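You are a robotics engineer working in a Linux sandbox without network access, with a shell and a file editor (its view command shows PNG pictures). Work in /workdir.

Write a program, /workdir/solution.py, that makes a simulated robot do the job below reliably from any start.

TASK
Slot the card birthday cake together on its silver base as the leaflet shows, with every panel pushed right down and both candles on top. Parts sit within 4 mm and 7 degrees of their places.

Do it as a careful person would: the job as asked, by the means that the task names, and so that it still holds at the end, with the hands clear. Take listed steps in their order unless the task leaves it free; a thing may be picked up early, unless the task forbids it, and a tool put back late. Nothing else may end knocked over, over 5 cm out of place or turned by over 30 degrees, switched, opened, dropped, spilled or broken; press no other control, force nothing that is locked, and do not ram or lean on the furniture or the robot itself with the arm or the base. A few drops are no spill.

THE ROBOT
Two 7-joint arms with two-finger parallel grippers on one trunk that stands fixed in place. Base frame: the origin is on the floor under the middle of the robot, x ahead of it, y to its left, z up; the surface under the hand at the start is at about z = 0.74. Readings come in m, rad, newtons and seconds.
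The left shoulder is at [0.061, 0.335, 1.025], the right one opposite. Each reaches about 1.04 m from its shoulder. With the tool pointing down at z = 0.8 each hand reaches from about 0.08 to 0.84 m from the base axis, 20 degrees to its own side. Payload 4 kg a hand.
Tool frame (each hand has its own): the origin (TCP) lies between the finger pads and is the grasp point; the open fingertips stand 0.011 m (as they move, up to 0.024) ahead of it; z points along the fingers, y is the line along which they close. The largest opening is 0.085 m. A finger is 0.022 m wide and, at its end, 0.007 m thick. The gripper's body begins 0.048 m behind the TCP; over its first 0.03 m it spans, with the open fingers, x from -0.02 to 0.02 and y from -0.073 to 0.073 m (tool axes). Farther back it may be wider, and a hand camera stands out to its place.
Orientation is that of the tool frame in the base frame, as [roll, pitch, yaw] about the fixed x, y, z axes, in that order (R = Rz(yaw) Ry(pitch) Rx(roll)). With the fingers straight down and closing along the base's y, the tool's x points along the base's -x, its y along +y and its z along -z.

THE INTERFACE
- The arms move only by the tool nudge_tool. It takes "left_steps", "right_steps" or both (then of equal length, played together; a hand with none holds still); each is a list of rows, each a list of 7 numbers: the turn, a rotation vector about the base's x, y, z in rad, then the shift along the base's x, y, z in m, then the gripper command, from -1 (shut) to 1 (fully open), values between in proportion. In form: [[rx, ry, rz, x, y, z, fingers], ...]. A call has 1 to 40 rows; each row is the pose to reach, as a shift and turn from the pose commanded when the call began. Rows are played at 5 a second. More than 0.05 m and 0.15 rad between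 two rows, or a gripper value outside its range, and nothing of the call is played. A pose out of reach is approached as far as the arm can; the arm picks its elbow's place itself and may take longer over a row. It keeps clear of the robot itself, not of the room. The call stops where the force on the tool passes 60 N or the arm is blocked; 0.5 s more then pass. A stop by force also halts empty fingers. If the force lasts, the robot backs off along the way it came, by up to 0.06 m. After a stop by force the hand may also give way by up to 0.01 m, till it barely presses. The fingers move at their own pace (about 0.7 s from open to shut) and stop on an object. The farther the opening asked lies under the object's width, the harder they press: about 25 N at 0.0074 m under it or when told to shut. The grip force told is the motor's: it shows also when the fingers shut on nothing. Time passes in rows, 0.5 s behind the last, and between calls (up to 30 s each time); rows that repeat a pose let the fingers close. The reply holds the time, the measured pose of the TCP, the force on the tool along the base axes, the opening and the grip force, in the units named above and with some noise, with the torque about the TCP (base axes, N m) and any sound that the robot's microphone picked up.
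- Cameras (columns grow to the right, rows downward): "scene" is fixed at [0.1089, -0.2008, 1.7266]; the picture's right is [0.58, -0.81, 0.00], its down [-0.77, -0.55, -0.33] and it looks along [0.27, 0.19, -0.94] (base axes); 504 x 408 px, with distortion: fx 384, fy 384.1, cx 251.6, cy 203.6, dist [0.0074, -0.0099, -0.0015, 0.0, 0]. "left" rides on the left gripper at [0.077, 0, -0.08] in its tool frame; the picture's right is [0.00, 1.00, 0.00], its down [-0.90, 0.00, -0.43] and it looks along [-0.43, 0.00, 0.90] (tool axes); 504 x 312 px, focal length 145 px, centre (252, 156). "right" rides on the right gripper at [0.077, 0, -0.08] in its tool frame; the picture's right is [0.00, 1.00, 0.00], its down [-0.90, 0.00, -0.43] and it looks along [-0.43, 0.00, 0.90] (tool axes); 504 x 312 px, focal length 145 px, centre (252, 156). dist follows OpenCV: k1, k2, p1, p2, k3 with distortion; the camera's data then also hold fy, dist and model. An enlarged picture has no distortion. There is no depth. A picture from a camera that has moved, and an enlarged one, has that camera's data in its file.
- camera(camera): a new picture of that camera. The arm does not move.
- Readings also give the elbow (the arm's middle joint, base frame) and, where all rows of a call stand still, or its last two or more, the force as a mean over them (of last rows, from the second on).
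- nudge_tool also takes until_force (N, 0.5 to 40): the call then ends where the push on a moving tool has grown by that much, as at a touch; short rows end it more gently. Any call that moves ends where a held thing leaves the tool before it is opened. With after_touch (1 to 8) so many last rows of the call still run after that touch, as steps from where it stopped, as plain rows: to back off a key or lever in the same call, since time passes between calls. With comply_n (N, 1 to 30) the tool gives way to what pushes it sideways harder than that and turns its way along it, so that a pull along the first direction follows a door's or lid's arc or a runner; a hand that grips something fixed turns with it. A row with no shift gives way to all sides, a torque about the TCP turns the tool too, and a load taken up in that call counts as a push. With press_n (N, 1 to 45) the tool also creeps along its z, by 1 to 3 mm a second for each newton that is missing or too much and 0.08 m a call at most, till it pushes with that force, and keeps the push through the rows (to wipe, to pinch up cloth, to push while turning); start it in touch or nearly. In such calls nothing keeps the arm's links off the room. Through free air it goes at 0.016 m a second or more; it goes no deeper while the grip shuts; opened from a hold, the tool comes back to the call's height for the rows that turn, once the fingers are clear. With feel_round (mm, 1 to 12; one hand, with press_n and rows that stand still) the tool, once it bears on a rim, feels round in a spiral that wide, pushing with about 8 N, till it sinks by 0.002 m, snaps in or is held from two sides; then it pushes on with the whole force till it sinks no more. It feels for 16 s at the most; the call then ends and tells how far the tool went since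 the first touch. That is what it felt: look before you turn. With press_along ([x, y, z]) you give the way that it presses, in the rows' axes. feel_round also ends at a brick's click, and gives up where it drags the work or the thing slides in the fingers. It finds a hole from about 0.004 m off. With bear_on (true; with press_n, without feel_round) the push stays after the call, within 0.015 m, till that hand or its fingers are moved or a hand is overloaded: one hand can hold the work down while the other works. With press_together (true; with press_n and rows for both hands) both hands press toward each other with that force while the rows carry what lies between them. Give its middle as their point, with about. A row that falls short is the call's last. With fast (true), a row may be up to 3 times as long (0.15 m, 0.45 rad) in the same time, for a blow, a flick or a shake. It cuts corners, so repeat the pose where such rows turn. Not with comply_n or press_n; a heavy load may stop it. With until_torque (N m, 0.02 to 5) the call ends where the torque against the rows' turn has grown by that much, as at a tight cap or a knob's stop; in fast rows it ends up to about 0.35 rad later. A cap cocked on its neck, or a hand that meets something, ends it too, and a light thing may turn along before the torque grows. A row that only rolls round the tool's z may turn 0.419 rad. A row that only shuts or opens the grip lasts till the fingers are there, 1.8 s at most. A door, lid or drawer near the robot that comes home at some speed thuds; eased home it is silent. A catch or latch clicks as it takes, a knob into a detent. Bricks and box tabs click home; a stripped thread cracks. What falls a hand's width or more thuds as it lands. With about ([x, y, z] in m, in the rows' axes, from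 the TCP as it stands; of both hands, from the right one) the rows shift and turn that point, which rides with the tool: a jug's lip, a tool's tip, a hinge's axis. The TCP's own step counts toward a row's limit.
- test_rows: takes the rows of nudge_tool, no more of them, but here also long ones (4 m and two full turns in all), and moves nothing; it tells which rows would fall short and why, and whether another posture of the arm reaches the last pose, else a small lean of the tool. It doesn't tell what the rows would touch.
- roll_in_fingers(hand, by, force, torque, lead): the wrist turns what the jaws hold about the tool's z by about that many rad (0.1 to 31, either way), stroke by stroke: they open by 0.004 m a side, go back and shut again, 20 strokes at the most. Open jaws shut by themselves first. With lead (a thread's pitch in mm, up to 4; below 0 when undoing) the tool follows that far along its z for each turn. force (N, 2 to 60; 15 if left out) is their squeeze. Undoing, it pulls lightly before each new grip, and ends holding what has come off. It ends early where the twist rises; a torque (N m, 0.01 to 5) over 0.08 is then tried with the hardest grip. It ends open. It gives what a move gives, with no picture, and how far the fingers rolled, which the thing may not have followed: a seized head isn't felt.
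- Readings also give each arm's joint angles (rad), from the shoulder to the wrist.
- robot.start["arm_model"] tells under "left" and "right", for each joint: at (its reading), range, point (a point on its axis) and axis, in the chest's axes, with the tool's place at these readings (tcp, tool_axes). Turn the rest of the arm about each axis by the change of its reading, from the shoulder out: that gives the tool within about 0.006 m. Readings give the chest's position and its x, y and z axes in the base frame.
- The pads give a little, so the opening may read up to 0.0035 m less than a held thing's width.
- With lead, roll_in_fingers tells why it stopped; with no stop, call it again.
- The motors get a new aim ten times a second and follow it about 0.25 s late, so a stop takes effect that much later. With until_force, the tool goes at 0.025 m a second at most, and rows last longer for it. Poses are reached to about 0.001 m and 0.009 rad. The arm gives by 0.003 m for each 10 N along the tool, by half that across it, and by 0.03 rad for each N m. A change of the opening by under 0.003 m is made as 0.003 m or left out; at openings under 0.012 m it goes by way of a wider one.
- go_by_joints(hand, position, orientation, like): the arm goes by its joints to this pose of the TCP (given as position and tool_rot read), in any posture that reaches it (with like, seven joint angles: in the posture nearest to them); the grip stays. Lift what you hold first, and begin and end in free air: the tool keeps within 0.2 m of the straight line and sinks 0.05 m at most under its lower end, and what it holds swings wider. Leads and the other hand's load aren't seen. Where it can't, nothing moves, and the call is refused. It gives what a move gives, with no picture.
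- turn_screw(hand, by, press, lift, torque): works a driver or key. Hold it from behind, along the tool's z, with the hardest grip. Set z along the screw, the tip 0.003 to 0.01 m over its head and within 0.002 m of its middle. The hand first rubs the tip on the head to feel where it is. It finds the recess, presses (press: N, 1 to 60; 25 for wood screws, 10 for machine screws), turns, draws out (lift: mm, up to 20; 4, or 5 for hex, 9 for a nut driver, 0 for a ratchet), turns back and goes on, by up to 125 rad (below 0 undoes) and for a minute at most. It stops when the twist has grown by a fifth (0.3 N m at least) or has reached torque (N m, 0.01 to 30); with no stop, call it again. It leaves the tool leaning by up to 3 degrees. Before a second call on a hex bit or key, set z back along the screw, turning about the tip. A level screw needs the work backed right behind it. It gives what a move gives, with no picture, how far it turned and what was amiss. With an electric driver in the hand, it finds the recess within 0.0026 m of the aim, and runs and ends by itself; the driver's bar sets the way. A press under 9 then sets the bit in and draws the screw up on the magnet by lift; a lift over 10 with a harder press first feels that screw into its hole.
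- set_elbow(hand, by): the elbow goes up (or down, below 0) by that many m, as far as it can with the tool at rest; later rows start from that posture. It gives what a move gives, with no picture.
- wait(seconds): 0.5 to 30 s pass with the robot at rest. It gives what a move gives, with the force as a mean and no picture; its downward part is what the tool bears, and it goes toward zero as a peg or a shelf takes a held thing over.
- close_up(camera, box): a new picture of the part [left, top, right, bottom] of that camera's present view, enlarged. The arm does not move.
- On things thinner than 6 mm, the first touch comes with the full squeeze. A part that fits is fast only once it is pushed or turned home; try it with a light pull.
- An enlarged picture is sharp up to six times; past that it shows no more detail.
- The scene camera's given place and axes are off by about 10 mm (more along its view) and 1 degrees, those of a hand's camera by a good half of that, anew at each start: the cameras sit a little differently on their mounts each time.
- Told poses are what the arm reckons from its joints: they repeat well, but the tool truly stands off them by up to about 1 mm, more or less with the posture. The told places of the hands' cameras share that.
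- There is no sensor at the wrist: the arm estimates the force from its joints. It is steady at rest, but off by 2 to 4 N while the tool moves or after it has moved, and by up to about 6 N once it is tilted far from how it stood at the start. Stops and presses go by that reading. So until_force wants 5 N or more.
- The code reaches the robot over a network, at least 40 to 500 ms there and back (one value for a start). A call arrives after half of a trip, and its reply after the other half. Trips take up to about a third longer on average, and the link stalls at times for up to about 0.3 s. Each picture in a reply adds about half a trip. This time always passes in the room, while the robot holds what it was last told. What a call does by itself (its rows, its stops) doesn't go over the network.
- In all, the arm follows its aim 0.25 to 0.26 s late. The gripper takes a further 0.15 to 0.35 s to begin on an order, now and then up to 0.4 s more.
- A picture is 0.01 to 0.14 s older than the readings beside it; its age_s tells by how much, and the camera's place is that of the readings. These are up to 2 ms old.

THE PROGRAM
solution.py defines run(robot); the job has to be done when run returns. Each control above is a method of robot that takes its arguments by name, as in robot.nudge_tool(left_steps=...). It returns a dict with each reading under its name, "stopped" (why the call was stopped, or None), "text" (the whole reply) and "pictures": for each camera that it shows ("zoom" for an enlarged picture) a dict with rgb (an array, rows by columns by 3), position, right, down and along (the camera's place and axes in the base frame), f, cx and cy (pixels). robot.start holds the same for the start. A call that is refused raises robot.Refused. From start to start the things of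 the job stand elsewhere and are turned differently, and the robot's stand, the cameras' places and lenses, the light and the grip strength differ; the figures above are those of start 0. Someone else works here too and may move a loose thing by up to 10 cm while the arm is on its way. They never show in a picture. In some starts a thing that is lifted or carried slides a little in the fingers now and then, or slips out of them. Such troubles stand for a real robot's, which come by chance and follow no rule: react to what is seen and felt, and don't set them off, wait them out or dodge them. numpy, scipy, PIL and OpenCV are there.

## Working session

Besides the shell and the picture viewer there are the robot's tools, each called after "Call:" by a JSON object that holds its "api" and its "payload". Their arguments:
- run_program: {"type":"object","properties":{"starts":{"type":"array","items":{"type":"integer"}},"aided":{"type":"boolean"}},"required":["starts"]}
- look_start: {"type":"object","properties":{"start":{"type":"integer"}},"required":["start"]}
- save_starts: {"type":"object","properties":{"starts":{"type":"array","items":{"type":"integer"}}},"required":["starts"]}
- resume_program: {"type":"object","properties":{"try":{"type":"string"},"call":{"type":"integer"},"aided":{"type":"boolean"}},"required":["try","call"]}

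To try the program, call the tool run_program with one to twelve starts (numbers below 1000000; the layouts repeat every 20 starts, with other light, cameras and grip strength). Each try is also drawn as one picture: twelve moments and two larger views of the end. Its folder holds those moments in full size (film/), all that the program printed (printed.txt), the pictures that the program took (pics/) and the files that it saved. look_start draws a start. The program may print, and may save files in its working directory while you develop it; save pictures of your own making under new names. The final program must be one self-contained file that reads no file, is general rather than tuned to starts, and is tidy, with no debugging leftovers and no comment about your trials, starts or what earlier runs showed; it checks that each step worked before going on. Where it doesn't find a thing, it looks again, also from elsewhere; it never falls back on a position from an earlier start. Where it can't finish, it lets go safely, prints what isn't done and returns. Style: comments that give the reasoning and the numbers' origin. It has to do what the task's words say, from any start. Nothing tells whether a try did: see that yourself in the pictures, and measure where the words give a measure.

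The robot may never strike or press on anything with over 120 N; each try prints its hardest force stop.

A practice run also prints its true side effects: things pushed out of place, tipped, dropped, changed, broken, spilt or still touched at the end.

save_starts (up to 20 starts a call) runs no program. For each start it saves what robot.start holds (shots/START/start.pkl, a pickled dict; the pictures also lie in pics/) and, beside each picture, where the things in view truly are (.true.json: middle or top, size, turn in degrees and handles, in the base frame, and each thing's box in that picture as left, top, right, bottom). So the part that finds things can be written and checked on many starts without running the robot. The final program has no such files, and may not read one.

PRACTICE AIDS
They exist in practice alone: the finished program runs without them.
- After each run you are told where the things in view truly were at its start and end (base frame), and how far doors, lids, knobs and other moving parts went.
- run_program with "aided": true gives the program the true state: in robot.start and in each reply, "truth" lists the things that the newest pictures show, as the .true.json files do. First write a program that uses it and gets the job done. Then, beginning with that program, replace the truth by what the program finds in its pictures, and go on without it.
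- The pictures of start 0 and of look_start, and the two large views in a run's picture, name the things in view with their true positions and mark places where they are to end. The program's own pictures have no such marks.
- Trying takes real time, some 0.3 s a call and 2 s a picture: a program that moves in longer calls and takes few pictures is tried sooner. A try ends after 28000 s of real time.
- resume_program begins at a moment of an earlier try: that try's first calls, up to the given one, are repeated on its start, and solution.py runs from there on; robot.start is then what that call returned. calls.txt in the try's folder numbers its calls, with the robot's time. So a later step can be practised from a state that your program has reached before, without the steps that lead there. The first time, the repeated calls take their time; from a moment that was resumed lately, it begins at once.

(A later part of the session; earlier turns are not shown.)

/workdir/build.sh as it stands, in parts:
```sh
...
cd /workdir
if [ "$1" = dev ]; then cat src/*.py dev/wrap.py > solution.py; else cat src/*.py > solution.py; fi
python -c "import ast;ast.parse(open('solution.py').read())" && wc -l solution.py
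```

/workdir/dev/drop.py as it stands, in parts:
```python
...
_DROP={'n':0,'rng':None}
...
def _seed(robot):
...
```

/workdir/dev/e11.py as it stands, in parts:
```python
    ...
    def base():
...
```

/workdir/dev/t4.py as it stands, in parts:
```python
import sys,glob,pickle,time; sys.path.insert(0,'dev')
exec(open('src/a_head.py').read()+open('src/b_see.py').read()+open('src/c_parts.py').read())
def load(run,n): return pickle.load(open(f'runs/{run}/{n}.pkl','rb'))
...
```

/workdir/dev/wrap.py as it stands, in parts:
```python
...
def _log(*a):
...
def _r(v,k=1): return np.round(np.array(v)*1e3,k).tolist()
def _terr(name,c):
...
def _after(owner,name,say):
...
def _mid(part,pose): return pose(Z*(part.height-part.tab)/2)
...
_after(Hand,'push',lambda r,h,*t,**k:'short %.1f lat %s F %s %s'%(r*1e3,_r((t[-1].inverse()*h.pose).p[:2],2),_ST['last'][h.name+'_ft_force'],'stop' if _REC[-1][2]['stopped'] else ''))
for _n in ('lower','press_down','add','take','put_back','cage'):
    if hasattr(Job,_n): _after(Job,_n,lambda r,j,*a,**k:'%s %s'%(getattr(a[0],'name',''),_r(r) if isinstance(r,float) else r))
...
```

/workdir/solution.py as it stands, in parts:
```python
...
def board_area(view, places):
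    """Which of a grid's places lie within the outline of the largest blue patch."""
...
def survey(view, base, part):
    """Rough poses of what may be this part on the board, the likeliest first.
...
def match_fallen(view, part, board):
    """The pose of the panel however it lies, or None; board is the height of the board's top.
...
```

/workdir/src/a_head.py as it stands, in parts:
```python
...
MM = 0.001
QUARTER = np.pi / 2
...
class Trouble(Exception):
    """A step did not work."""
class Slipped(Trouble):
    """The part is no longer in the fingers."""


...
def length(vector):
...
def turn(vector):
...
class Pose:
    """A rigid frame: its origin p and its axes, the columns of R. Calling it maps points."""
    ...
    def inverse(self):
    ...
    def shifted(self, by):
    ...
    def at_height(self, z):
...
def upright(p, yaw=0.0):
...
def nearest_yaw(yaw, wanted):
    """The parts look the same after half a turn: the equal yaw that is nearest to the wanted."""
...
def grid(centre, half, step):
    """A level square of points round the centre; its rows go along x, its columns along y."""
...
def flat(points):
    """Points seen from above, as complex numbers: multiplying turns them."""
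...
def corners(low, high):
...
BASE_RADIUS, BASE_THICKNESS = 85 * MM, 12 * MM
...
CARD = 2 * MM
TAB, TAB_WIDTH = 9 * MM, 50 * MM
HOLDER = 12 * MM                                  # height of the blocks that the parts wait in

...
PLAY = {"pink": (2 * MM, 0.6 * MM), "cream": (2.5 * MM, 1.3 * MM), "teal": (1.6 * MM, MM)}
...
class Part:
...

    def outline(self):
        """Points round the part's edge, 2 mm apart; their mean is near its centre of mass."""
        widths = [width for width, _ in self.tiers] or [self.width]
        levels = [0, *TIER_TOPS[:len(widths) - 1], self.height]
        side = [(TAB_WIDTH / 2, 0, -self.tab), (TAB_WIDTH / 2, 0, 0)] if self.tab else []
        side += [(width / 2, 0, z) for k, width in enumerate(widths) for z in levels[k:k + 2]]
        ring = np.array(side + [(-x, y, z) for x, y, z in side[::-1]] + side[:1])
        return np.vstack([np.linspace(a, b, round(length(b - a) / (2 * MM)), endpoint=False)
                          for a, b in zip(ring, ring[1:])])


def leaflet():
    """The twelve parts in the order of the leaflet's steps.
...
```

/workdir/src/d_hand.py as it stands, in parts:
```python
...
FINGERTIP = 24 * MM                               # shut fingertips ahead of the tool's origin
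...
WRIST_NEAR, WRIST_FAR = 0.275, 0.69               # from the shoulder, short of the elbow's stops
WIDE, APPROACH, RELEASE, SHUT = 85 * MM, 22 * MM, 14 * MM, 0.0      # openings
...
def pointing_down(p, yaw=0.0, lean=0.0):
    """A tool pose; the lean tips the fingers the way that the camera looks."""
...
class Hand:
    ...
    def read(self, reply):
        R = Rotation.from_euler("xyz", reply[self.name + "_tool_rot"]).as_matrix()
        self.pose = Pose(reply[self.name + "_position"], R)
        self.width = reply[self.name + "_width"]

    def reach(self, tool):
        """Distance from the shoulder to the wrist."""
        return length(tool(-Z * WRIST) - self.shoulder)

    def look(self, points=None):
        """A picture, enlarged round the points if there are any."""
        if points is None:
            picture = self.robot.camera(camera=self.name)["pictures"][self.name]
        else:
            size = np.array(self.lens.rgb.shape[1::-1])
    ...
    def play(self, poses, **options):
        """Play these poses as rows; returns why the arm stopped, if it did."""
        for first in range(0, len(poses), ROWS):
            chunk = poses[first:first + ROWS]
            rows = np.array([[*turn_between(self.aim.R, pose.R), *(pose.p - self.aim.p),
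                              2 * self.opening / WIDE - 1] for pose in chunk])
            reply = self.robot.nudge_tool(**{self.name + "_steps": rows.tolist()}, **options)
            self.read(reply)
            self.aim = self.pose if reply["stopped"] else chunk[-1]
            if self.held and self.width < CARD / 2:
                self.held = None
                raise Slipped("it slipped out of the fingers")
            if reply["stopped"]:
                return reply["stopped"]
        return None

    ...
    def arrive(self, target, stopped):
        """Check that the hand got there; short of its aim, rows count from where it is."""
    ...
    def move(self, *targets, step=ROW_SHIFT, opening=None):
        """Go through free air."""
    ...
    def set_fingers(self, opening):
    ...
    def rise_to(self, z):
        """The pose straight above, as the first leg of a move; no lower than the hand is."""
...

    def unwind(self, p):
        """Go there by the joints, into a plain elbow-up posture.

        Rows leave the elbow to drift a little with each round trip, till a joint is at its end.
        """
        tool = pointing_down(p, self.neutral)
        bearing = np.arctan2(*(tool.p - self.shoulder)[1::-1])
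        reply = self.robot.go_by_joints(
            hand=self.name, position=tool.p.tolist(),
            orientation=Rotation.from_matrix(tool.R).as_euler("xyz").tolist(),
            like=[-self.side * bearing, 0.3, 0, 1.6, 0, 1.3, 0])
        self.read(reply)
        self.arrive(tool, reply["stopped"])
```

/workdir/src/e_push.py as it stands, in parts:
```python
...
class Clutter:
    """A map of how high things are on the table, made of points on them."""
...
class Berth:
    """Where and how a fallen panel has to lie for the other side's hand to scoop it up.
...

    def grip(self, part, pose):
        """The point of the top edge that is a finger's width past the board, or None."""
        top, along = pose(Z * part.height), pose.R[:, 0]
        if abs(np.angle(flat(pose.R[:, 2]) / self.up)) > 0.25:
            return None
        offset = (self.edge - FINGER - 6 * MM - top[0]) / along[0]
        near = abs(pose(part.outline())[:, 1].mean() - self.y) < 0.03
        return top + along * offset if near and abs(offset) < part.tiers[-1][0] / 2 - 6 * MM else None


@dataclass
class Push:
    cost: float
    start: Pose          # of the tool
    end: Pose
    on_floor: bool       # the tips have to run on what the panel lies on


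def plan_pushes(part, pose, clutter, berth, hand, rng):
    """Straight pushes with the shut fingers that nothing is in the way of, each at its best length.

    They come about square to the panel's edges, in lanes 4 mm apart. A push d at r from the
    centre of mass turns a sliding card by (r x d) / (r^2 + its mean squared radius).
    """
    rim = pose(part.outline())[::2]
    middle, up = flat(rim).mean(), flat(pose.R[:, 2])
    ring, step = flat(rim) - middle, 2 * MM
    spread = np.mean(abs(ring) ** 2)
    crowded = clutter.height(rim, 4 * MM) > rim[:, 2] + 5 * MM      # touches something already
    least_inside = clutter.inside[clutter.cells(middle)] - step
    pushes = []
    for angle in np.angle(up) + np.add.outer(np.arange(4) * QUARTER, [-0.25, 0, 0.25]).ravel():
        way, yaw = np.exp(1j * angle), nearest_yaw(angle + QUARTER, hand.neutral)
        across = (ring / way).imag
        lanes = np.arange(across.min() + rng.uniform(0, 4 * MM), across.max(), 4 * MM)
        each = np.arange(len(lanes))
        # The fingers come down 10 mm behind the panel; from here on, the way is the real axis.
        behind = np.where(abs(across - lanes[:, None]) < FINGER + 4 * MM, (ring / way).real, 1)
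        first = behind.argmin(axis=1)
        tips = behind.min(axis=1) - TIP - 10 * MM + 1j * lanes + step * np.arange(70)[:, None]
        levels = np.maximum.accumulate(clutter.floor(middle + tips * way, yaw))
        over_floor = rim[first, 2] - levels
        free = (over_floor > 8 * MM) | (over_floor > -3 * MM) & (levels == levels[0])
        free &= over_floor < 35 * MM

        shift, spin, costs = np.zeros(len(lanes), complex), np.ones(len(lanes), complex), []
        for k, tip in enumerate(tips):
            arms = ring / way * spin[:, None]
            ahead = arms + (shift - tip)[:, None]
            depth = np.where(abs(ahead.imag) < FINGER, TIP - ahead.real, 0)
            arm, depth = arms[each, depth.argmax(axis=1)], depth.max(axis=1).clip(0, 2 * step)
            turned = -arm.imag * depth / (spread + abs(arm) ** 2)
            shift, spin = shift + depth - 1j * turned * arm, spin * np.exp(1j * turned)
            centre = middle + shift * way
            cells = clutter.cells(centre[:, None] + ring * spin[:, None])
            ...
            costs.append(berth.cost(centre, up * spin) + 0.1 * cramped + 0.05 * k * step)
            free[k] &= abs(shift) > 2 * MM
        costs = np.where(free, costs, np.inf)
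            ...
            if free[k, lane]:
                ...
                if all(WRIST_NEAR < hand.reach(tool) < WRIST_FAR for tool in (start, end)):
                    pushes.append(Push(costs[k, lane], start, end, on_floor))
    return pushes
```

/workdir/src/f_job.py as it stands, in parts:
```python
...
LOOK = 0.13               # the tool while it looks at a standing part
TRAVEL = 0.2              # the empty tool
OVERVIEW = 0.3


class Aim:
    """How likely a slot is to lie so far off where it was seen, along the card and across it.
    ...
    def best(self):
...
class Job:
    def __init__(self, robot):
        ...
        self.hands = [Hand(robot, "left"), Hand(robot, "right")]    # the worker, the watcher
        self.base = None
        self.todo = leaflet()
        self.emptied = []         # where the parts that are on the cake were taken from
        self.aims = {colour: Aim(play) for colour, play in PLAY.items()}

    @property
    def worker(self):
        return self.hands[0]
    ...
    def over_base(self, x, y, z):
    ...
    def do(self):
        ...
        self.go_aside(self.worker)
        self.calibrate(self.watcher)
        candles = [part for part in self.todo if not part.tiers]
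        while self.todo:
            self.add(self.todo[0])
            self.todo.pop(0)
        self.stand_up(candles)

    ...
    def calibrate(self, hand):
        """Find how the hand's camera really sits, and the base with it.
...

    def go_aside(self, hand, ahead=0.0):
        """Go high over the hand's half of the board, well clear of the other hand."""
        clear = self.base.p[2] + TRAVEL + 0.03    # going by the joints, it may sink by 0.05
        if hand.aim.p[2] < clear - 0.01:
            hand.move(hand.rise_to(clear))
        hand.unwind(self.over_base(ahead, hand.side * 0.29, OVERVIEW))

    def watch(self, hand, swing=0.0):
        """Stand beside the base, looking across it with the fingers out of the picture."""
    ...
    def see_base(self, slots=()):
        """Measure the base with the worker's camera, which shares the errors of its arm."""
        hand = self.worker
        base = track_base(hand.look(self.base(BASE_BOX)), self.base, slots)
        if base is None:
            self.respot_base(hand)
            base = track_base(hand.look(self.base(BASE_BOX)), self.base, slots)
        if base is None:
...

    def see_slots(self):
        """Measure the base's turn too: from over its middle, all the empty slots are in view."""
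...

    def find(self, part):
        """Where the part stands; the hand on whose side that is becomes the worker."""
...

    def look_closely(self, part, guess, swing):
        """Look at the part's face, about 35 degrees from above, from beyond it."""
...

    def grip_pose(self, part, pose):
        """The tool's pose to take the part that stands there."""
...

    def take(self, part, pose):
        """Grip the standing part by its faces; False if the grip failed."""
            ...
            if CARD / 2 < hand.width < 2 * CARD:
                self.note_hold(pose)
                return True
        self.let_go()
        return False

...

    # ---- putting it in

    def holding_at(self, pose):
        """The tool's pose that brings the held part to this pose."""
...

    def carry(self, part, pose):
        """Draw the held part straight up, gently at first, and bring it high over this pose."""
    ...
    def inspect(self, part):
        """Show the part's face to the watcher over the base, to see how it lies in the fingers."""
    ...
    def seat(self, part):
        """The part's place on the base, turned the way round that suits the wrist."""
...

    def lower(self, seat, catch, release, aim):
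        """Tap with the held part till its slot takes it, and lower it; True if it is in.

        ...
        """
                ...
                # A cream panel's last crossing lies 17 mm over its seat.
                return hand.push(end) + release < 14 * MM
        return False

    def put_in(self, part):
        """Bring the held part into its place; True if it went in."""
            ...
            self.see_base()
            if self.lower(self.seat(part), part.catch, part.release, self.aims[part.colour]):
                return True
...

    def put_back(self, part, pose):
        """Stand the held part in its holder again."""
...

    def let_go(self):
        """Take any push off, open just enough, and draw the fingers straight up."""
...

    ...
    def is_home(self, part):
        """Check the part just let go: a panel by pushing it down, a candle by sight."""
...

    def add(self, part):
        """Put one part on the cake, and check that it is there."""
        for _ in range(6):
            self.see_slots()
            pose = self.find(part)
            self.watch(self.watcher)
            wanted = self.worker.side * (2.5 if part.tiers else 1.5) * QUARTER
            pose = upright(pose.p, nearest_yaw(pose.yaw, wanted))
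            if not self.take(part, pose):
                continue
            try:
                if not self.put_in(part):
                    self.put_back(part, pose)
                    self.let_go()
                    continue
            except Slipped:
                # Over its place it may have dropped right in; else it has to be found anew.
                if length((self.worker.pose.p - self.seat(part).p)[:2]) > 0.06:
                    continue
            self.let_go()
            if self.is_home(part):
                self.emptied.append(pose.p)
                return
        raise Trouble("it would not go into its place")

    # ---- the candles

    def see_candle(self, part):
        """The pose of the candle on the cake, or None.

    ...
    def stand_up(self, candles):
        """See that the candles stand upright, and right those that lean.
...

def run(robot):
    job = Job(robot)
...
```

View /workdir/view/a.png

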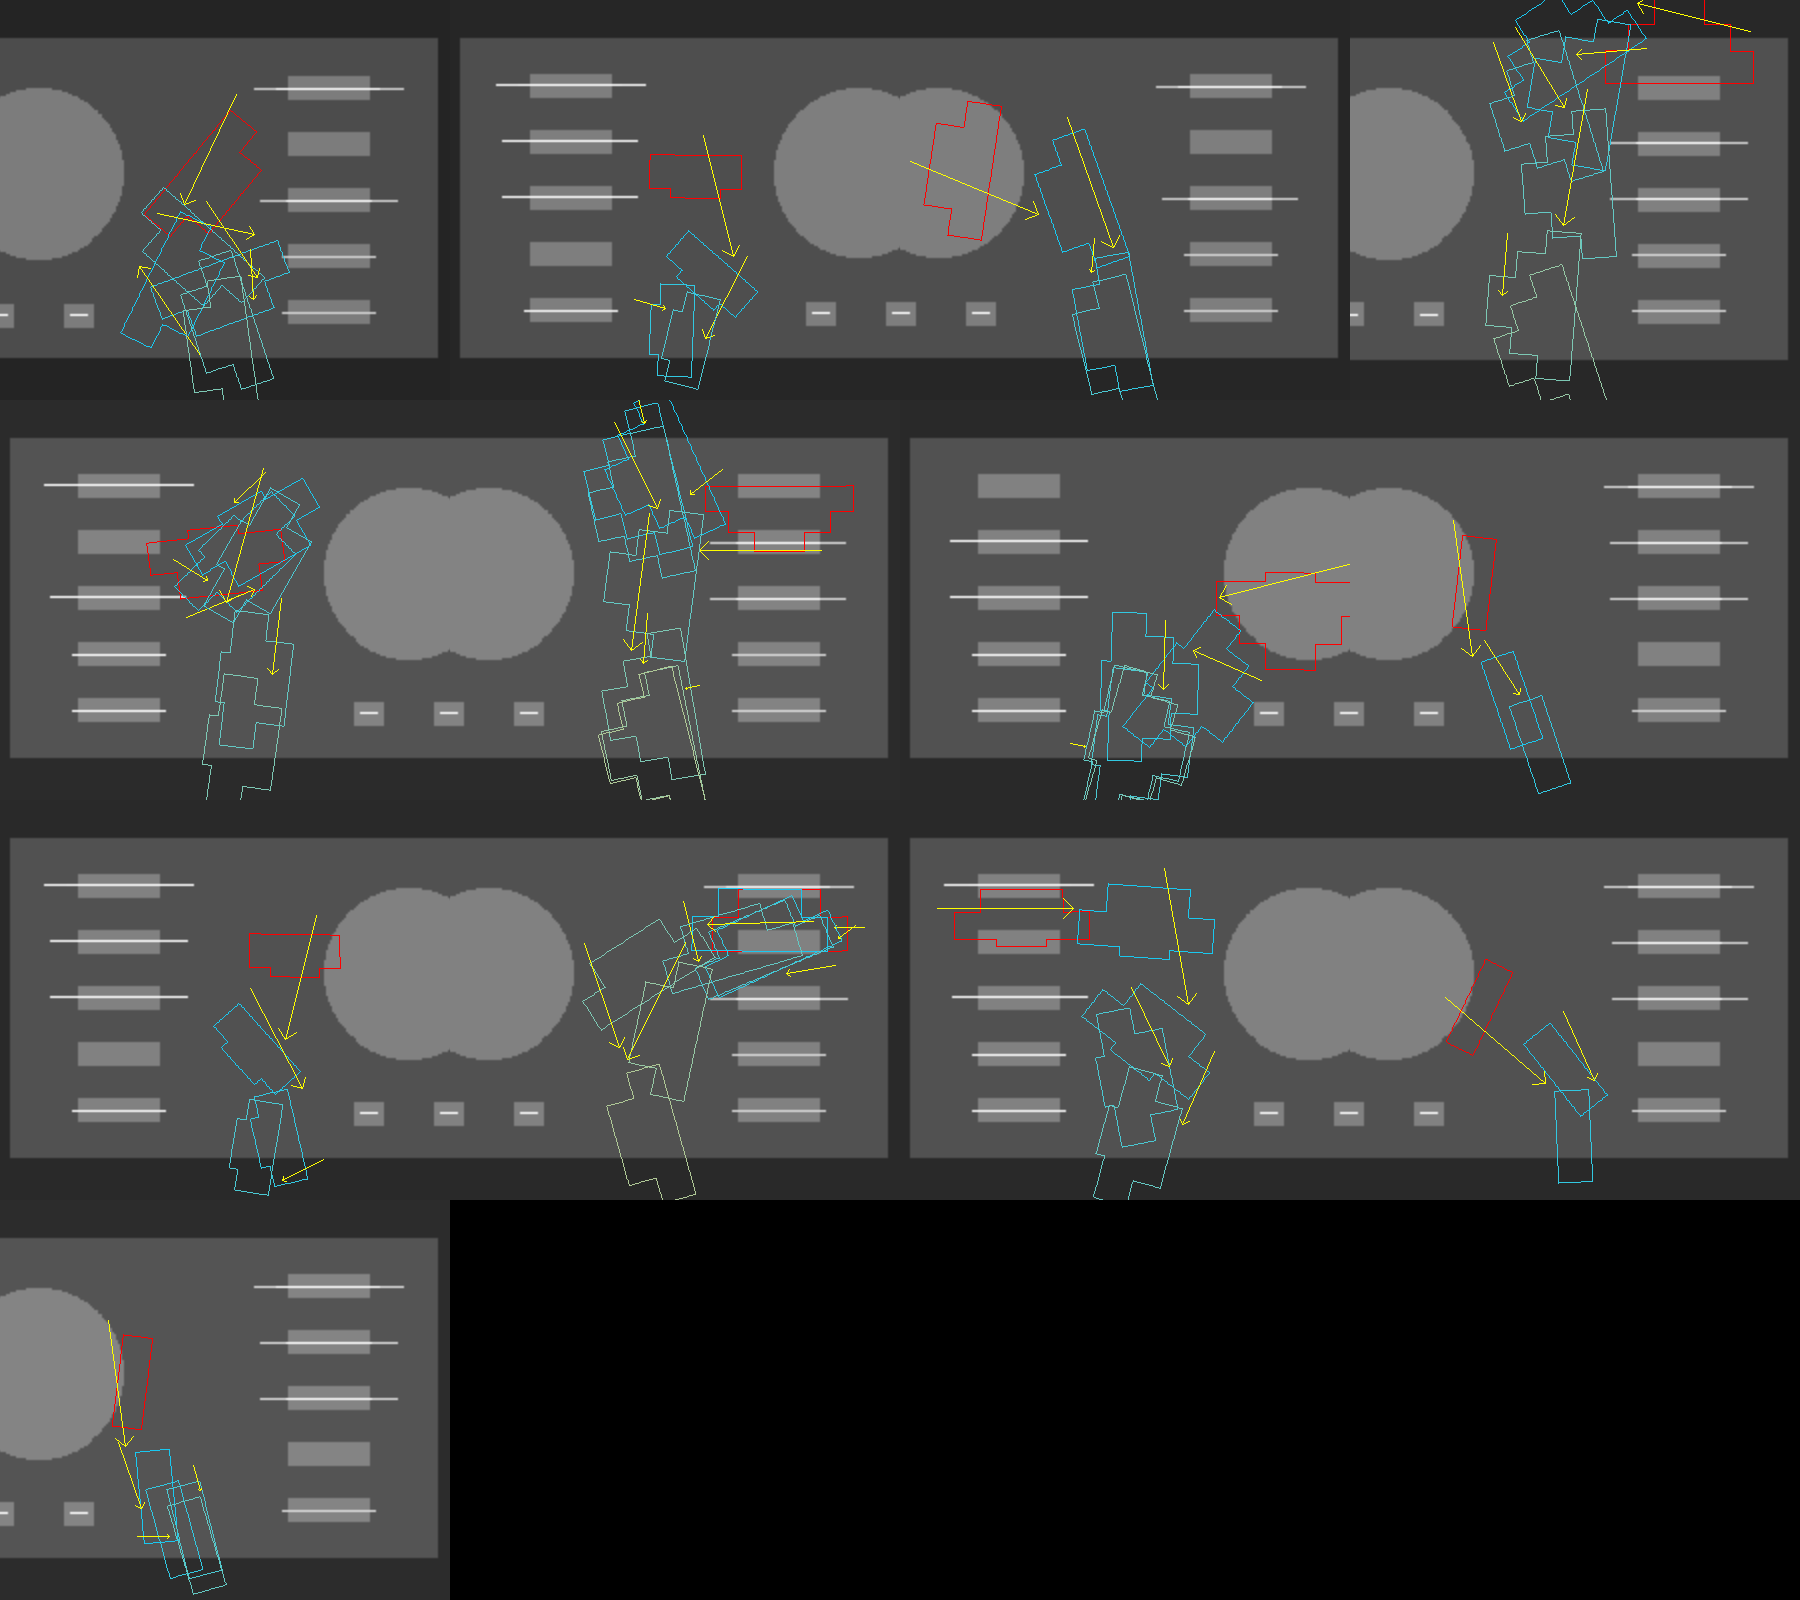

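```bash
cd /workdir && python - <<'EOF'
import re
s=open('src/a_head.py').read()
s=s.replace("@dataclass\nclass Part:","@dataclass(eq=False)\nclass Part:")
s=s.replace('''    """The part is no longer in the fingers."""''','''    """The part is not in the fingers."""''')
s=s.replace('''HOLDER = 12 * MM                                  # height of the blocks that the parts wait in''','''HOLDER, HOLDER_DEPTH = 12 * MM, 22 * MM           # the blocks that the parts wait in''')
s=s.replace('''    def outline(self):''','''    def holder(self):
        """Points all over the top of the block that it waits in."""
        points = grid(Z * (HOLDER - self.tab), 40 * MM, MM)
        return points[(abs(points[..., 0]) < self.width / 2 + 6 * MM)
                      & (abs(points[..., 1]) < HOLDER_DEPTH / 2)]

    def outline(self):''')
open('src/a_head.py','w').write(s)

s=open('src/d_hand.py').read()
s=s.replace('''        self.width = reply[self.name + "_width"]
''','''        self.width = reply[self.name + "_width"]

    def check_hold(self):
        if self.held and self.width < CARD / 2:
            self.held = None
            raise Slipped("it slipped out of the fingers")

    def note_hold(self, held):
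        """Note where the part lies in the fingers. The pads hold it square and in their middle."""
        self.held = Pose(held.p * [1, 0, 1], turn(np.cross(held.R[:, 1], Y)) @ held.R)
''')
s=s.replace('''            if self.held and self.width < CARD / 2:
                self.held = None
                raise Slipped("it slipped out of the fingers")
            if reply''','''            self.check_hold()
            if reply''')
i=s.index("    def unwind")
s=s[:i]+'''    def swing(self, tool, like):
        """Go there by the joints, into the posture nearest to these joint angles."""
        reply = self.robot.go_by_joints(
            hand=self.name, position=tool.p.tolist(), like=like,
            orientation=Rotation.from_matrix(tool.R).as_euler("xyz").tolist())
        self.read(reply)
        self.arrive(tool, reply["stopped"])
        self.check_hold()

    def unwind(self, p):
        """Go there in a plain elbow-up posture.

        Rows leave the elbow to drift a little with each round trip, till a joint is at its end.
        """
        bearing = np.angle(flat(p - self.shoulder))
        self.swing(pointing_down(p, self.neutral), [-self.side * bearing, 0.3, 0, 1.6, 0, 1.3, 0])


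'''
open('src/d_hand.py','w').write(s)

s=open('src/e_push.py').read()
s=s.replace("FINGER - 6 * MM - top[0]","FINGER - 7 * MM - top[0]")
open('src/e_push.py','w').write(s)

s=open('src/f_job.py').read()
s=s.replace('''        self.base = None
        self.todo = leaflet()
        self.emptied = []         # where the parts that are on the cake were taken from
        self.aims = {colour: Aim(play) for colour, play in PLAY.items()}
''','''        self.base = None
        self.board = None         # points all over its top
        self.stands = {}          # each part's pose in its holder
        self.parts = leaflet()
        self.todo = list(self.parts)
        self.aims = {(hand, colour): Aim(PLAY[colour]) for hand in self.hands for colour in PLAY}
''')
s=s.replace('''        self.calibrate(self.watcher)
        candles = [part for part in self.todo if not part.tiers]
''','''        self.calibrate(self.watcher)
        self.take_stock()
''').replace("self.stand_up(candles)","self.stand_up([part for part in self.parts if not part.tiers])")
s=s.replace('''    def go_aside(self, hand, ahead=0.0):
        """Go high over the hand's half of the board, well clear of the other hand."""
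        clear = self.base.p[2] + TRAVEL + 0.03    # going by the joints, it may sink by 0.05
        if hand.aim.p[2] < clear - 0.01:
            hand.move(hand.rise_to(clear))
        hand.unwind(self.over_base(ahead, hand.side * 0.29, OVERVIEW))
''','''    def go_high(self, hand, p):
        """Go up, and over to there in a plain posture."""
        if hand.aim.p[2] < self.base.p[2] + HOVER - 0.01:
            hand.move(hand.rise_to(self.base.p[2] + HOVER))
        hand.unwind(p)

    def go_aside(self, hand, ahead=0.0, out=0.29):
        """Go high over the hand's half of the board, well clear of the other hand."""
        self.go_high(hand, self.over_base(ahead, hand.side * out, OVERVIEW))
''')
s=s.replace("OVERVIEW = 0.3\n","HOVER = 0.23              # the same when going by the joints, which may sink by 0.05\nOVERVIEW = 0.3\n")
i=s.index("    def find(self, part):"); j=s.index("    def look_closely")
s=s[:i]+'''    def overview(self, hand, ahead=0.0):
        """A picture of the hand's half of the board."""
        self.go_aside(hand, ahead)
        return hand.look(self.base.p + corners([-0.22, -hand.side * 0.1, 0], [0.2, hand.side * 0.45, 0]))

    def take_stock(self):
        """Note the board and where the parts wait, to steer a fallen panel past them."""
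        views = [self.overview(hand) for hand in self.hands[::-1]]
        places = grid(self.base.p - Z * BASE_THICKNESS, 0.48, 1.5 * MM)
        self.board = np.vstack([places[board_area(view, places)] for view in views])
        for part in self.parts:
            for guess in (guess for view in views for guess in survey(view, self.base, part)):
                if all(length((guess.p - other.p)[:2]) > 0.025 for other in self.stands.values()):
                    self.stands[part] = guess
                    break

    def find(self, part):
        """Where the part stands, or None; the hand on whose side that is becomes the worker."""
        emptied = [pose.p for other, pose in self.stands.items() if other not in self.todo]
        for ahead, swing in ((0, 0), (-0.06, 0.35), (0.04, -0.35)):
            for _ in self.hands:
                hand = self.worker
                guesses = survey(self.overview(hand, ahead), self.base, part)
                # An empty holder looks much like a small panel, so those come last.
                guesses.sort(key=lambda guess: any(length(guess.p - p) < 0.025 for p in emptied))
                for guess in guesses:
                    if hand.side * (guess.p[1] - self.base.p[1]) > -0.12:
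                        pose = self.look_closely(part, guess, swing)
                        if pose:
                            return pose
                self.hands.reverse()
        return None

'''+s[j:]
i=s.index("    def take(self, part, pose):"); j=s.index("    # ---- putting it in")
s=s[:i]+'''    def grip(self, part, pose):
        """Bring the open fingers down over the standing part, and shut them on its faces."""
        hand = self.worker
        if hand.push(self.grip_pose(part, pose)) < 3 * MM:
            hand.set_fingers(SHUT)
            if CARD / 2 < hand.width < 2 * CARD:
                hand.note_hold(hand.pose.inverse() * pose)
                return
        self.let_go()
        raise Slipped("the fingers missed it")

    def take(self, part, pose):
        """Take the part that stands there, while the watcher stands by."""
        hand = self.worker
        self.watch(self.watcher)
        pose = upright(pose.p, nearest_yaw(pose.yaw, hand.side * (2.5 if part.tiers else 1.5) * QUARTER))
        tool = self.grip_pose(part, pose)
        over = tool.at_height(self.base.p[2] + LOOK)
        hand.move(hand.rise_to(over.p[2]), over, tool.shifted(Z * (part.grip_depth + 10 * MM)),
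                  opening=APPROACH)
        self.grip(part, pose)
        for twin, stand in list(self.stands.items()):     # it may have taken the other of two
            if part in self.stands and twin.name == part.name and length(stand.p - pose.p) < 0.025:
                self.stands[twin], self.stands[part] = self.stands[part], stand

    def set_down(self, part):
        """Stand the held part on the board, with the fingers loosely round it; returns its pose."""
        hand = self.worker
        spot = upright(self.over_base(-0.02, hand.side * 0.15, part.tab - BASE_THICKNESS), hand.neutral)
        self.carry(part, spot)
        hand.move(self.holding_at(spot.shifted(Z * 0.03)))
        hand.push(self.holding_at(spot.shifted(-Z * 4 * MM)))
        hand.held = None
        hand.play([hand.pose])
        hand.set_fingers(12 * MM)
        return spot

    def regrip(self, part):
        """Take a fresh, straight grip on the held part."""
        self.inspect(part)
        self.grip(part, self.set_down(part))
        self.see_slots()

    def retrieve(self, part, near, radius):
        """Pick the part up if it lies fallen within the radius; False if it is not seen there."""
        if not part.tiers:
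            return False
        rescue = Rescue(self, part)
        pose = rescue.search(near, radius)
        if pose:
            rescue.pick_up(pose)
            self.regrip(part)
        return bool(pose)

'''+s[j:]
s=s.replace("                self.note_hold(pose)\n                return\n\n    def seat","                hand.note_hold(hand.pose.inverse() * pose)\n                return\n\n    def seat")
s=s.replace('''    def lower(self, seat, catch, release, aim):''','''    def lower(self, part):''')
s=s.replace('''        hand = self.worker
        for _ in range(5):
            offset = aim.best()
            over, tap, end = (self.holding_at(seat * Pose(offset + Z * height))
                              for height in (catch + 3 * MM, catch - 4 * MM, release))''','''        hand, aim = self.worker, self.aims[self.worker, part.colour]
        for _ in range(5):
            offset = aim.best()
            over, tap, end = (self.holding_at(self.seat(part) * Pose(offset + Z * height))
                              for height in (part.catch + 3 * MM, part.catch - 4 * MM, part.release))''')
s=s.replace("hand.push(end) + release <","hand.push(end) + part.release <")
s=s.replace("if self.lower(self.seat(part), part.catch, part.release, self.aims[part.colour]):","if self.lower(part):")
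i=s.index("    def put_back"); j=s.index("    def let_go")
s=s[:i]+s[j:]
i=s.index("    def add(self"); j=s.index("    # ---- the candles")
s=s[:i]+'''    def add(self, part):
        """Put one part on the cake, and check that it is there."""
        lost = None               # where it got away
        for _ in range(8):
            try:
                if self.worker.held:
                    self.regrip(part)
                elif lost is None or not self.retrieve(part, lost, 0.19):
                    # Over its place it may have dropped right in.
                    if lost is not None and abs(flat(lost - self.seat(part).p)) < 0.06 \\
                            and self.is_home(part):
                        return
                    self.see_slots()
                    pose = self.find(part)
                    if pose:
                        self.take(part, pose)
                    elif not self.retrieve(part, self.base.p, 0.45):
                        raise Trouble(f"the {part.name} was not found")
                if self.put_in(part):
                    self.let_go()
                    if self.is_home(part):
                        return
                    lost = self.seat(part).p
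            except Slipped:
                lost = self.worker.pose.p
        raise Trouble(f"the {part.name} would not go into its place")

'''+s[j:]
i=s.index("def run(robot)")
s=s[:i]+'''class Rescue:
    """Gets a fallen panel back into the fingers.

    A flat card cannot be pinched off the board. So it is pushed to the board's edge till its top
    overhangs, and there a finger goes under it.
    """
    LEAN = np.radians(55)         # of the scooping tool; any more, and its body meets the table
    GAP = 13 * MM                 # lets the upper finger pass over the card
    POSTURE = [0.9, 0.87, 0, 2.2, 0.7, -0.7, 1.5]     # elbow up, for the tool leaning like that

    def __init__(self, job, part):
        self.job, self.part, self.hand = job, part, None
        self.rng = np.random.default_rng()
        disc = grid(job.base.p, BASE_RADIUS, MM)
        things = [disc[length(disc - job.base.p) < BASE_RADIUS]]
        for other, stand in job.stands.items():
            things.append(stand(other.holder()))
            if other is not part:
                things.append((stand if other in job.todo else job.seat(other))(other.outline()))
        self.clutter = Clutter(job.board, things)

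    def use(self, hand):
        """Make this hand the worker. It may need the other's side, so the other goes far out."""
        job = self.job
        if hand is not self.hand:
            job.hands.sort(key=lambda other: other is not hand)
            job.go_aside(job.watcher, 0.56 - job.base.p[0], 0.4)
            self.hand = hand

    def look_at(self, spot):
        """The panel's pose as seen from straight over this spot, by the hand that reaches it best."""
        spot = np.r_[spot[:2], self.clutter.board]
        easy = (WRIST_NEAR + WRIST_FAR) / 2
        self.use(min(self.job.hands, key=lambda hand: abs(hand.reach(pointing_down(spot)) - easy)))
        over = pointing_down(spot, self.hand.neutral) * Pose(-self.hand.camera.p)
        self.job.go_high(self.hand, over.at_height(self.job.base.p[2] + HOVER).p)
        view = self.hand.look(spot + corners([-0.1, -0.1, 0], [0.1, 0.1, 0]))
        return match_fallen(view, self.part, self.clutter)

    def middle(self, pose):
        return pose(self.part.outline()).mean(axis=0)

    def search(self, near, radius):
        """The fallen panel's pose, or None. The steps let one picture or another show all of it."""
        spots = near + grid([0, 0, 0], radius, 0.06).reshape(-1, 3) * [1, 1.5, 1]
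        spots = spots[(length(spots - near) < radius) & (self.clutter.height(spots, 0.02) >= self.clutter.board)]
        for spot in sorted(spots, key=lambda spot: length(spot - near)):
            pose = self.look_at(spot)
            # Seen aslant, a low panel that stands may look like one that leans.
            if pose and abs(flat(self.middle(pose) - spot)) > 0.03:
                pose = self.look_at(self.middle(pose))
            if pose and pose.R[2, 2] < np.cos(0.25):
                return pose
        return None

    def pick_up(self, pose):
        job = self.job
        berth = Berth(job.board, job.base, 1 if self.middle(pose)[1] > job.base.p[1] else -1)
        for _ in range(30):
            grip = berth.grip(self.part, pose)
            if grip is not None:
                return self.scoop(berth, pose, grip)
            pushes = plan_pushes(self.part, pose, self.clutter, berth, self.hand, self.rng)
            if not pushes:
                break
            # A little chance in the choice keeps a push that does nothing from being repeated.
            push = min(pushes, key=lambda push: push.cost + self.rng.normal(0, MM))
            self.shove(push)
            pose = self.search(push.goal, 0.19)
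            if pose is None:
                raise Slipped("it is out of sight")
        raise Trouble(f"the fallen {self.part.name} could not be pushed to the board's edge")

    def shove(self, push):
        """Come down behind the panel, feel for the floor if the tips must run on it, and push."""
        hand, top = self.hand, self.job.base.p[2] + LOOK
        hand.move(push.start.at_height(hand.aim.p[2]), push.start.at_height(top), opening=SHUT)
        feel = 4 * MM if push.on_floor else 0
        over = hand.push(push.start.shifted(-Z * feel))
        if over < feel + 3 * MM:                  # else it came down on something
            z = hand.pose.p[2] - 0.5 * MM if push.on_floor and over > MM else push.start.p[2] + MM
            hand.push(push.start.at_height(z), push.end.at_height(z))
        back = push.start.p - push.end.p
        off = hand.aim.shifted(back / length(back) * 3 * MM + Z * MM)
        hand.move(off, off.shifted(Z * 0.02), off.at_height(self.job.base.p[2] + HOVER))

    def scoop(self, berth, pose, grip):
        """Slide the lower finger along the table, under the top edge; shut, and lift."""
        job = self.job
        self.use(min(job.hands, key=lambda hand: hand.side * berth.side))
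        hand, side = self.hand, berth.side

        def tool(ahead, z, lean=self.LEAN, gap=self.GAP):
            """The pose that has the lower fingertip so far past the top edge, at that height."""
            tip = [grip[0], grip[1] + side * ahead, z]
            R = turn(-Z * side * berth.OUTWARD) @ turn(X * side * lean) @ pointing_down(tip).R
            return Pose(tip, R) * Pose([0, side * gap / 2, -FINGERTIP])

        board, high = self.clutter.board, job.base.p[2] + OVERVIEW
        job.go_aside(hand)
        hand.swing(tool(-0.01, high), self.POSTURE)
        hand.move(tool(-0.01, board + 0.02), opening=self.GAP)
        # With its back on the table, the fingertip is 6 mm under the board's top.
        z = board - 0.01 + hand.push(tool(-0.01, board - 0.01)) + MM
        if z < board - 2 * MM:
            hand.push(tool(-0.01, z), tool(0.01, z))
            hand.set_fingers(SHUT)
            # Lifted, the card swings into the pads' plane, held by its top 6 mm.
            held = tool(6 * MM, grip[2], QUARTER, 0).inverse() * pose
            hand.note_hold(held if held.R[1, 1] > 0 else held * upright([0, 0, 0], np.pi))
        hand.move(hand.aim.shifted(Z * 0.075), step=5 * MM)
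        hand.move(hand.rise_to(high))
        job.go_aside(hand)
        if not hand.held:
            raise Slipped("the finger did not get under it")


'''+s[i:]
open('src/f_job.py','w').write(s)

s=open('src/e_push.py').read()
s=s.replace('''    on_floor: bool       # the tips have to run on what the panel lies on
''','''    on_floor: bool       # the tips have to run on what the panel lies on
    goal: np.ndarray     # where the panel's middle should end
''')
s=s.replace("shift, spin, costs = np.zeros(len(lanes), complex), np.ones(len(lanes), complex), []","shift, spin, costs, goals = np.zeros(len(lanes), complex), np.ones(len(lanes), complex), [], []")
s=s.replace("            free[k] &= abs","            goals.append(centre)\n            free[k] &= abs")
s=s.replace("pushes.append(Push(costs[k, lane], start, end, on_floor))","goal = np.array([goals[k][lane].real, goals[k][lane].imag, z])\n                    pushes.append(Push(costs[k, lane], start, end, on_floor, goal))")
open('src/e_push.py','w').write(s)

s=open('dev/wrap.py').read()
s=s.replace("for _n in ('lower','press_down','add','take','put_back','cage'):","""def _fal(r,v,p,c):
    if not r: return None
    return 'at %s up %.0f tilt %.0f score %.2f %s'%(_r(r(p.outline()).mean(0),0),np.degrees(np.angle(flat(r.R[:,2]))),np.degrees(np.arccos(r.R[2,2])),match_fallen.score,_terr(p.name[:9],_mid(p,r)))
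_after(_G,'match_fallen',_fal)
_after(Rescue,'shove',lambda r,s,p:'%s %s -> %s floor %s goal %s cost %.0f'%(s.hand.name,_r(p.start.p-Z*FINGERTIP,0),_r(p.end.p[:2],0),p.on_floor,_r(p.goal[:2],0),p.cost*1e3))
_after(Rescue,'scoop',lambda r,s,*a:'%s width %.1f'%(s.hand.name,s.hand.width*1e3))
for _n in ('lower','press_down','add','take','regrip','retrieve','cage'):""")
open('dev/wrap.py','w').write(s)
EOF
cat > dev/x4.py <<'EOF'
# forced drops in a whole job: each listed part is dropped once on its first carry
_take=Job.take
def _dtake(job,part,pose):
    _take(job,part,pose)
    k=job.parts.index(part)
    if k in _DROP['which']: _DROP['which'].remove(k); _DROP['n']=1
Job.take=_dtake
_run2=run
def run(robot):
    _seed(robot); rng=_DROP['rng']
    _DROP['which']=[int(rng.integers(0,3)),int(rng.integers(3,5)),int(rng.integers(5,10))]
    _log('drops',_DROP['which'])
    _run2(robot)
EOF
cat src/*.py dev/wrap.py dev/drop.py dev/x4.py > solution.py; python -m pyflakes solution.py | head; python -c "import ast;ast.parse(open('solution.py').read())"
```

```text
python3.13: No module named pyflakes
```

Call:
{"api": "run_program", "payload": {"starts": [1,7], "aided": true}}

```text
start 1: the program ran to its end; ended at 766 s after 341 calls; force stops 0; side effects: none; picture: runs/033_start1/film.png
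truly, at the start (base frame, m): low pink card panel middle [0.328, 0.305, 0.771], turned -90.0 degrees; medium pink card panel middle [0.497, 0.305, 0.785], turned -90.0 degrees; tall pink card panel middle [0.553, 0.305, 0.798], turned -90.0 degrees; medium pink card panel middle [0.441, 0.305, 0.785], turned -90.0 degrees; low pink card panel middle [0.384, 0.305, 0.771], turned -90.0 degrees; low cream card panel middle [0.384, -0.275, 0.767], turned -90.0 degrees; medium cream card panel middle [0.44, -0.275, 0.781], turned -90.0 degrees; tall cream card panel middle [0.552, -0.275, 0.794], turned -90.0 degrees; medium cream card panel middle [0.496, -0.275, 0.781], turned -90.0 degrees; low cream card panel middle [0.328, -0.275, 0.767], turned -90.0 degrees; card candle middle [0.325, 0.055, 0.777], turned -90.0 degrees; card candle middle [0.325, -0.025, 0.777], turned -90.0 degrees; slotted silver base middle [0.465, 0.015, 0.756], turned -90.0 degrees; blue project board middle [0.44, 0.015, 0.751], turned -90.0 degrees; birthday cake leaflet middle [0.76, 0.061, 0.873], turned -88.0 degrees
truly, at the end (base frame, m): low pink card panel middle [0.328, 0.305, 0.771], turned -90.0 degrees; medium pink card panel middle [0.494, 0.015, 0.788], turned -90.0 degrees; tall pink card panel middle [0.466, 0.015, 0.802], turned -90.0 degrees; medium pink card panel middle [0.424, 0.1, 0.761], turned -138.0 degrees; low pink card panel middle [0.384, 0.305, 0.771], turned -90.0 degrees; low cream card panel middle [0.384, -0.275, 0.767], turned -90.0 degrees; medium cream card panel middle [0.44, -0.275, 0.781], turned -90.0 degrees; tall cream card panel middle [0.552, -0.275, 0.794], turned -90.0 degrees; medium cream card panel middle [0.496, -0.275, 0.781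], turned -90.0 degrees; low cream card panel middle [0.328, -0.275, 0.767], turned -90.0 degrees; card candle middle [0.325, 0.055, 0.777], turned -90.0 degrees; card candle middle [0.325, -0.025, 0.777], turned -90.0 degrees; slotted silver base middle [0.464, 0.016, 0.756], turned -90.0 degrees; blue project board middle [0.44, 0.015, 0.751], turned -90.0 degrees; birthday cake leaflet middle [0.76, 0.061, 0.873], turned -88.0 degrees
Stopped: the fallen medium pink panel could not be pushed to the board's edge.
Not done: medium pink panel, low pink panel, low pink panel, tall cream panel, medium cream panel, medium cream panel, low cream panel, low cream panel, candle, candle

start 7: the program ran to its end; ended at 790 s after 389 calls; force stops 0; side effects: none; picture: runs/033_start7/film.png
truly, at the start (base frame, m): low pink card panel middle [0.428, 0.305, 0.771], turned -90.0 degrees; medium pink card panel middle [0.597, 0.305, 0.785], turned -90.0 degrees; tall pink card panel middle [0.653, 0.305, 0.798], turned -90.0 degrees; medium pink card panel middle [0.541, 0.305, 0.785], turned -90.0 degrees; low pink card panel middle [0.484, 0.305, 0.771], turned -90.0 degrees; low cream card panel middle [0.484, -0.275, 0.767], turned -90.0 degrees; medium cream card panel middle [0.54, -0.275, 0.781], turned -90.0 degrees; tall cream card panel middle [0.652, -0.275, 0.794], turned -90.0 degrees; medium cream card panel middle [0.596, -0.275, 0.781], turned -90.0 degrees; low cream card panel middle [0.428, -0.275, 0.767], turned -90.0 degrees; card candle middle [0.425, 0.055, 0.777], turned -90.0 degrees; card candle middle [0.425, -0.025, 0.777], turned -90.0 degrees; slotted silver base middle [0.565, 0.015, 0.756], turned -90.0 degrees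; blue project board middle [0.54, 0.015, 0.751], turned -90.0 degrees; birthday cake leaflet middle [0.851, -0.047, 0.873], turned -95.0 degrees
truly, at the end (base frame, m): low pink card panel middle [0.428, 0.305, 0.771], turned -90.0 degrees; medium pink card panel middle [0.595, 0.016, 0.788], turned -90.0 degrees; tall pink card panel middle [0.565, 0.015, 0.801], turned -90.0 degrees; medium pink card panel middle [0.492, 0.084, 0.761], turned -60.0 degrees; low pink card panel middle [0.484, 0.305, 0.771], turned -90.0 degrees; low cream card panel middle [0.484, -0.275, 0.767], turned -90.0 degrees; medium cream card panel middle [0.54, -0.275, 0.781], turned -90.0 degrees; tall cream card panel middle [0.652, -0.275, 0.794], turned -90.0 degrees; medium cream card panel middle [0.596, -0.275, 0.781], turned -90.0 degrees; low cream card panel middle [0.428, -0.275, 0.767], turned -90.0 degrees; card candle middle [0.425, 0.055, 0.777], turned -90.0 degrees; card candle middle [0.425, -0.025, 0.777], turned -90.0 degrees; slotted silver base middle [0.565, 0.015, 0.756], turned -90.0 degrees; blue project board middle [0.54, 0.015, 0.751], turned -90.0 degrees; birthday cake leaflet middle [0.851, -0.047, 0.873], turned -95.0 degrees
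Stopped: the fallen medium pink panel could not be pushed to the board's edge.
Not done: medium pink panel, low pink panel, low pink panel, tall cream panel, medium cream panel, medium cream panel, low cream panel, low cream panel, candle, candle
```

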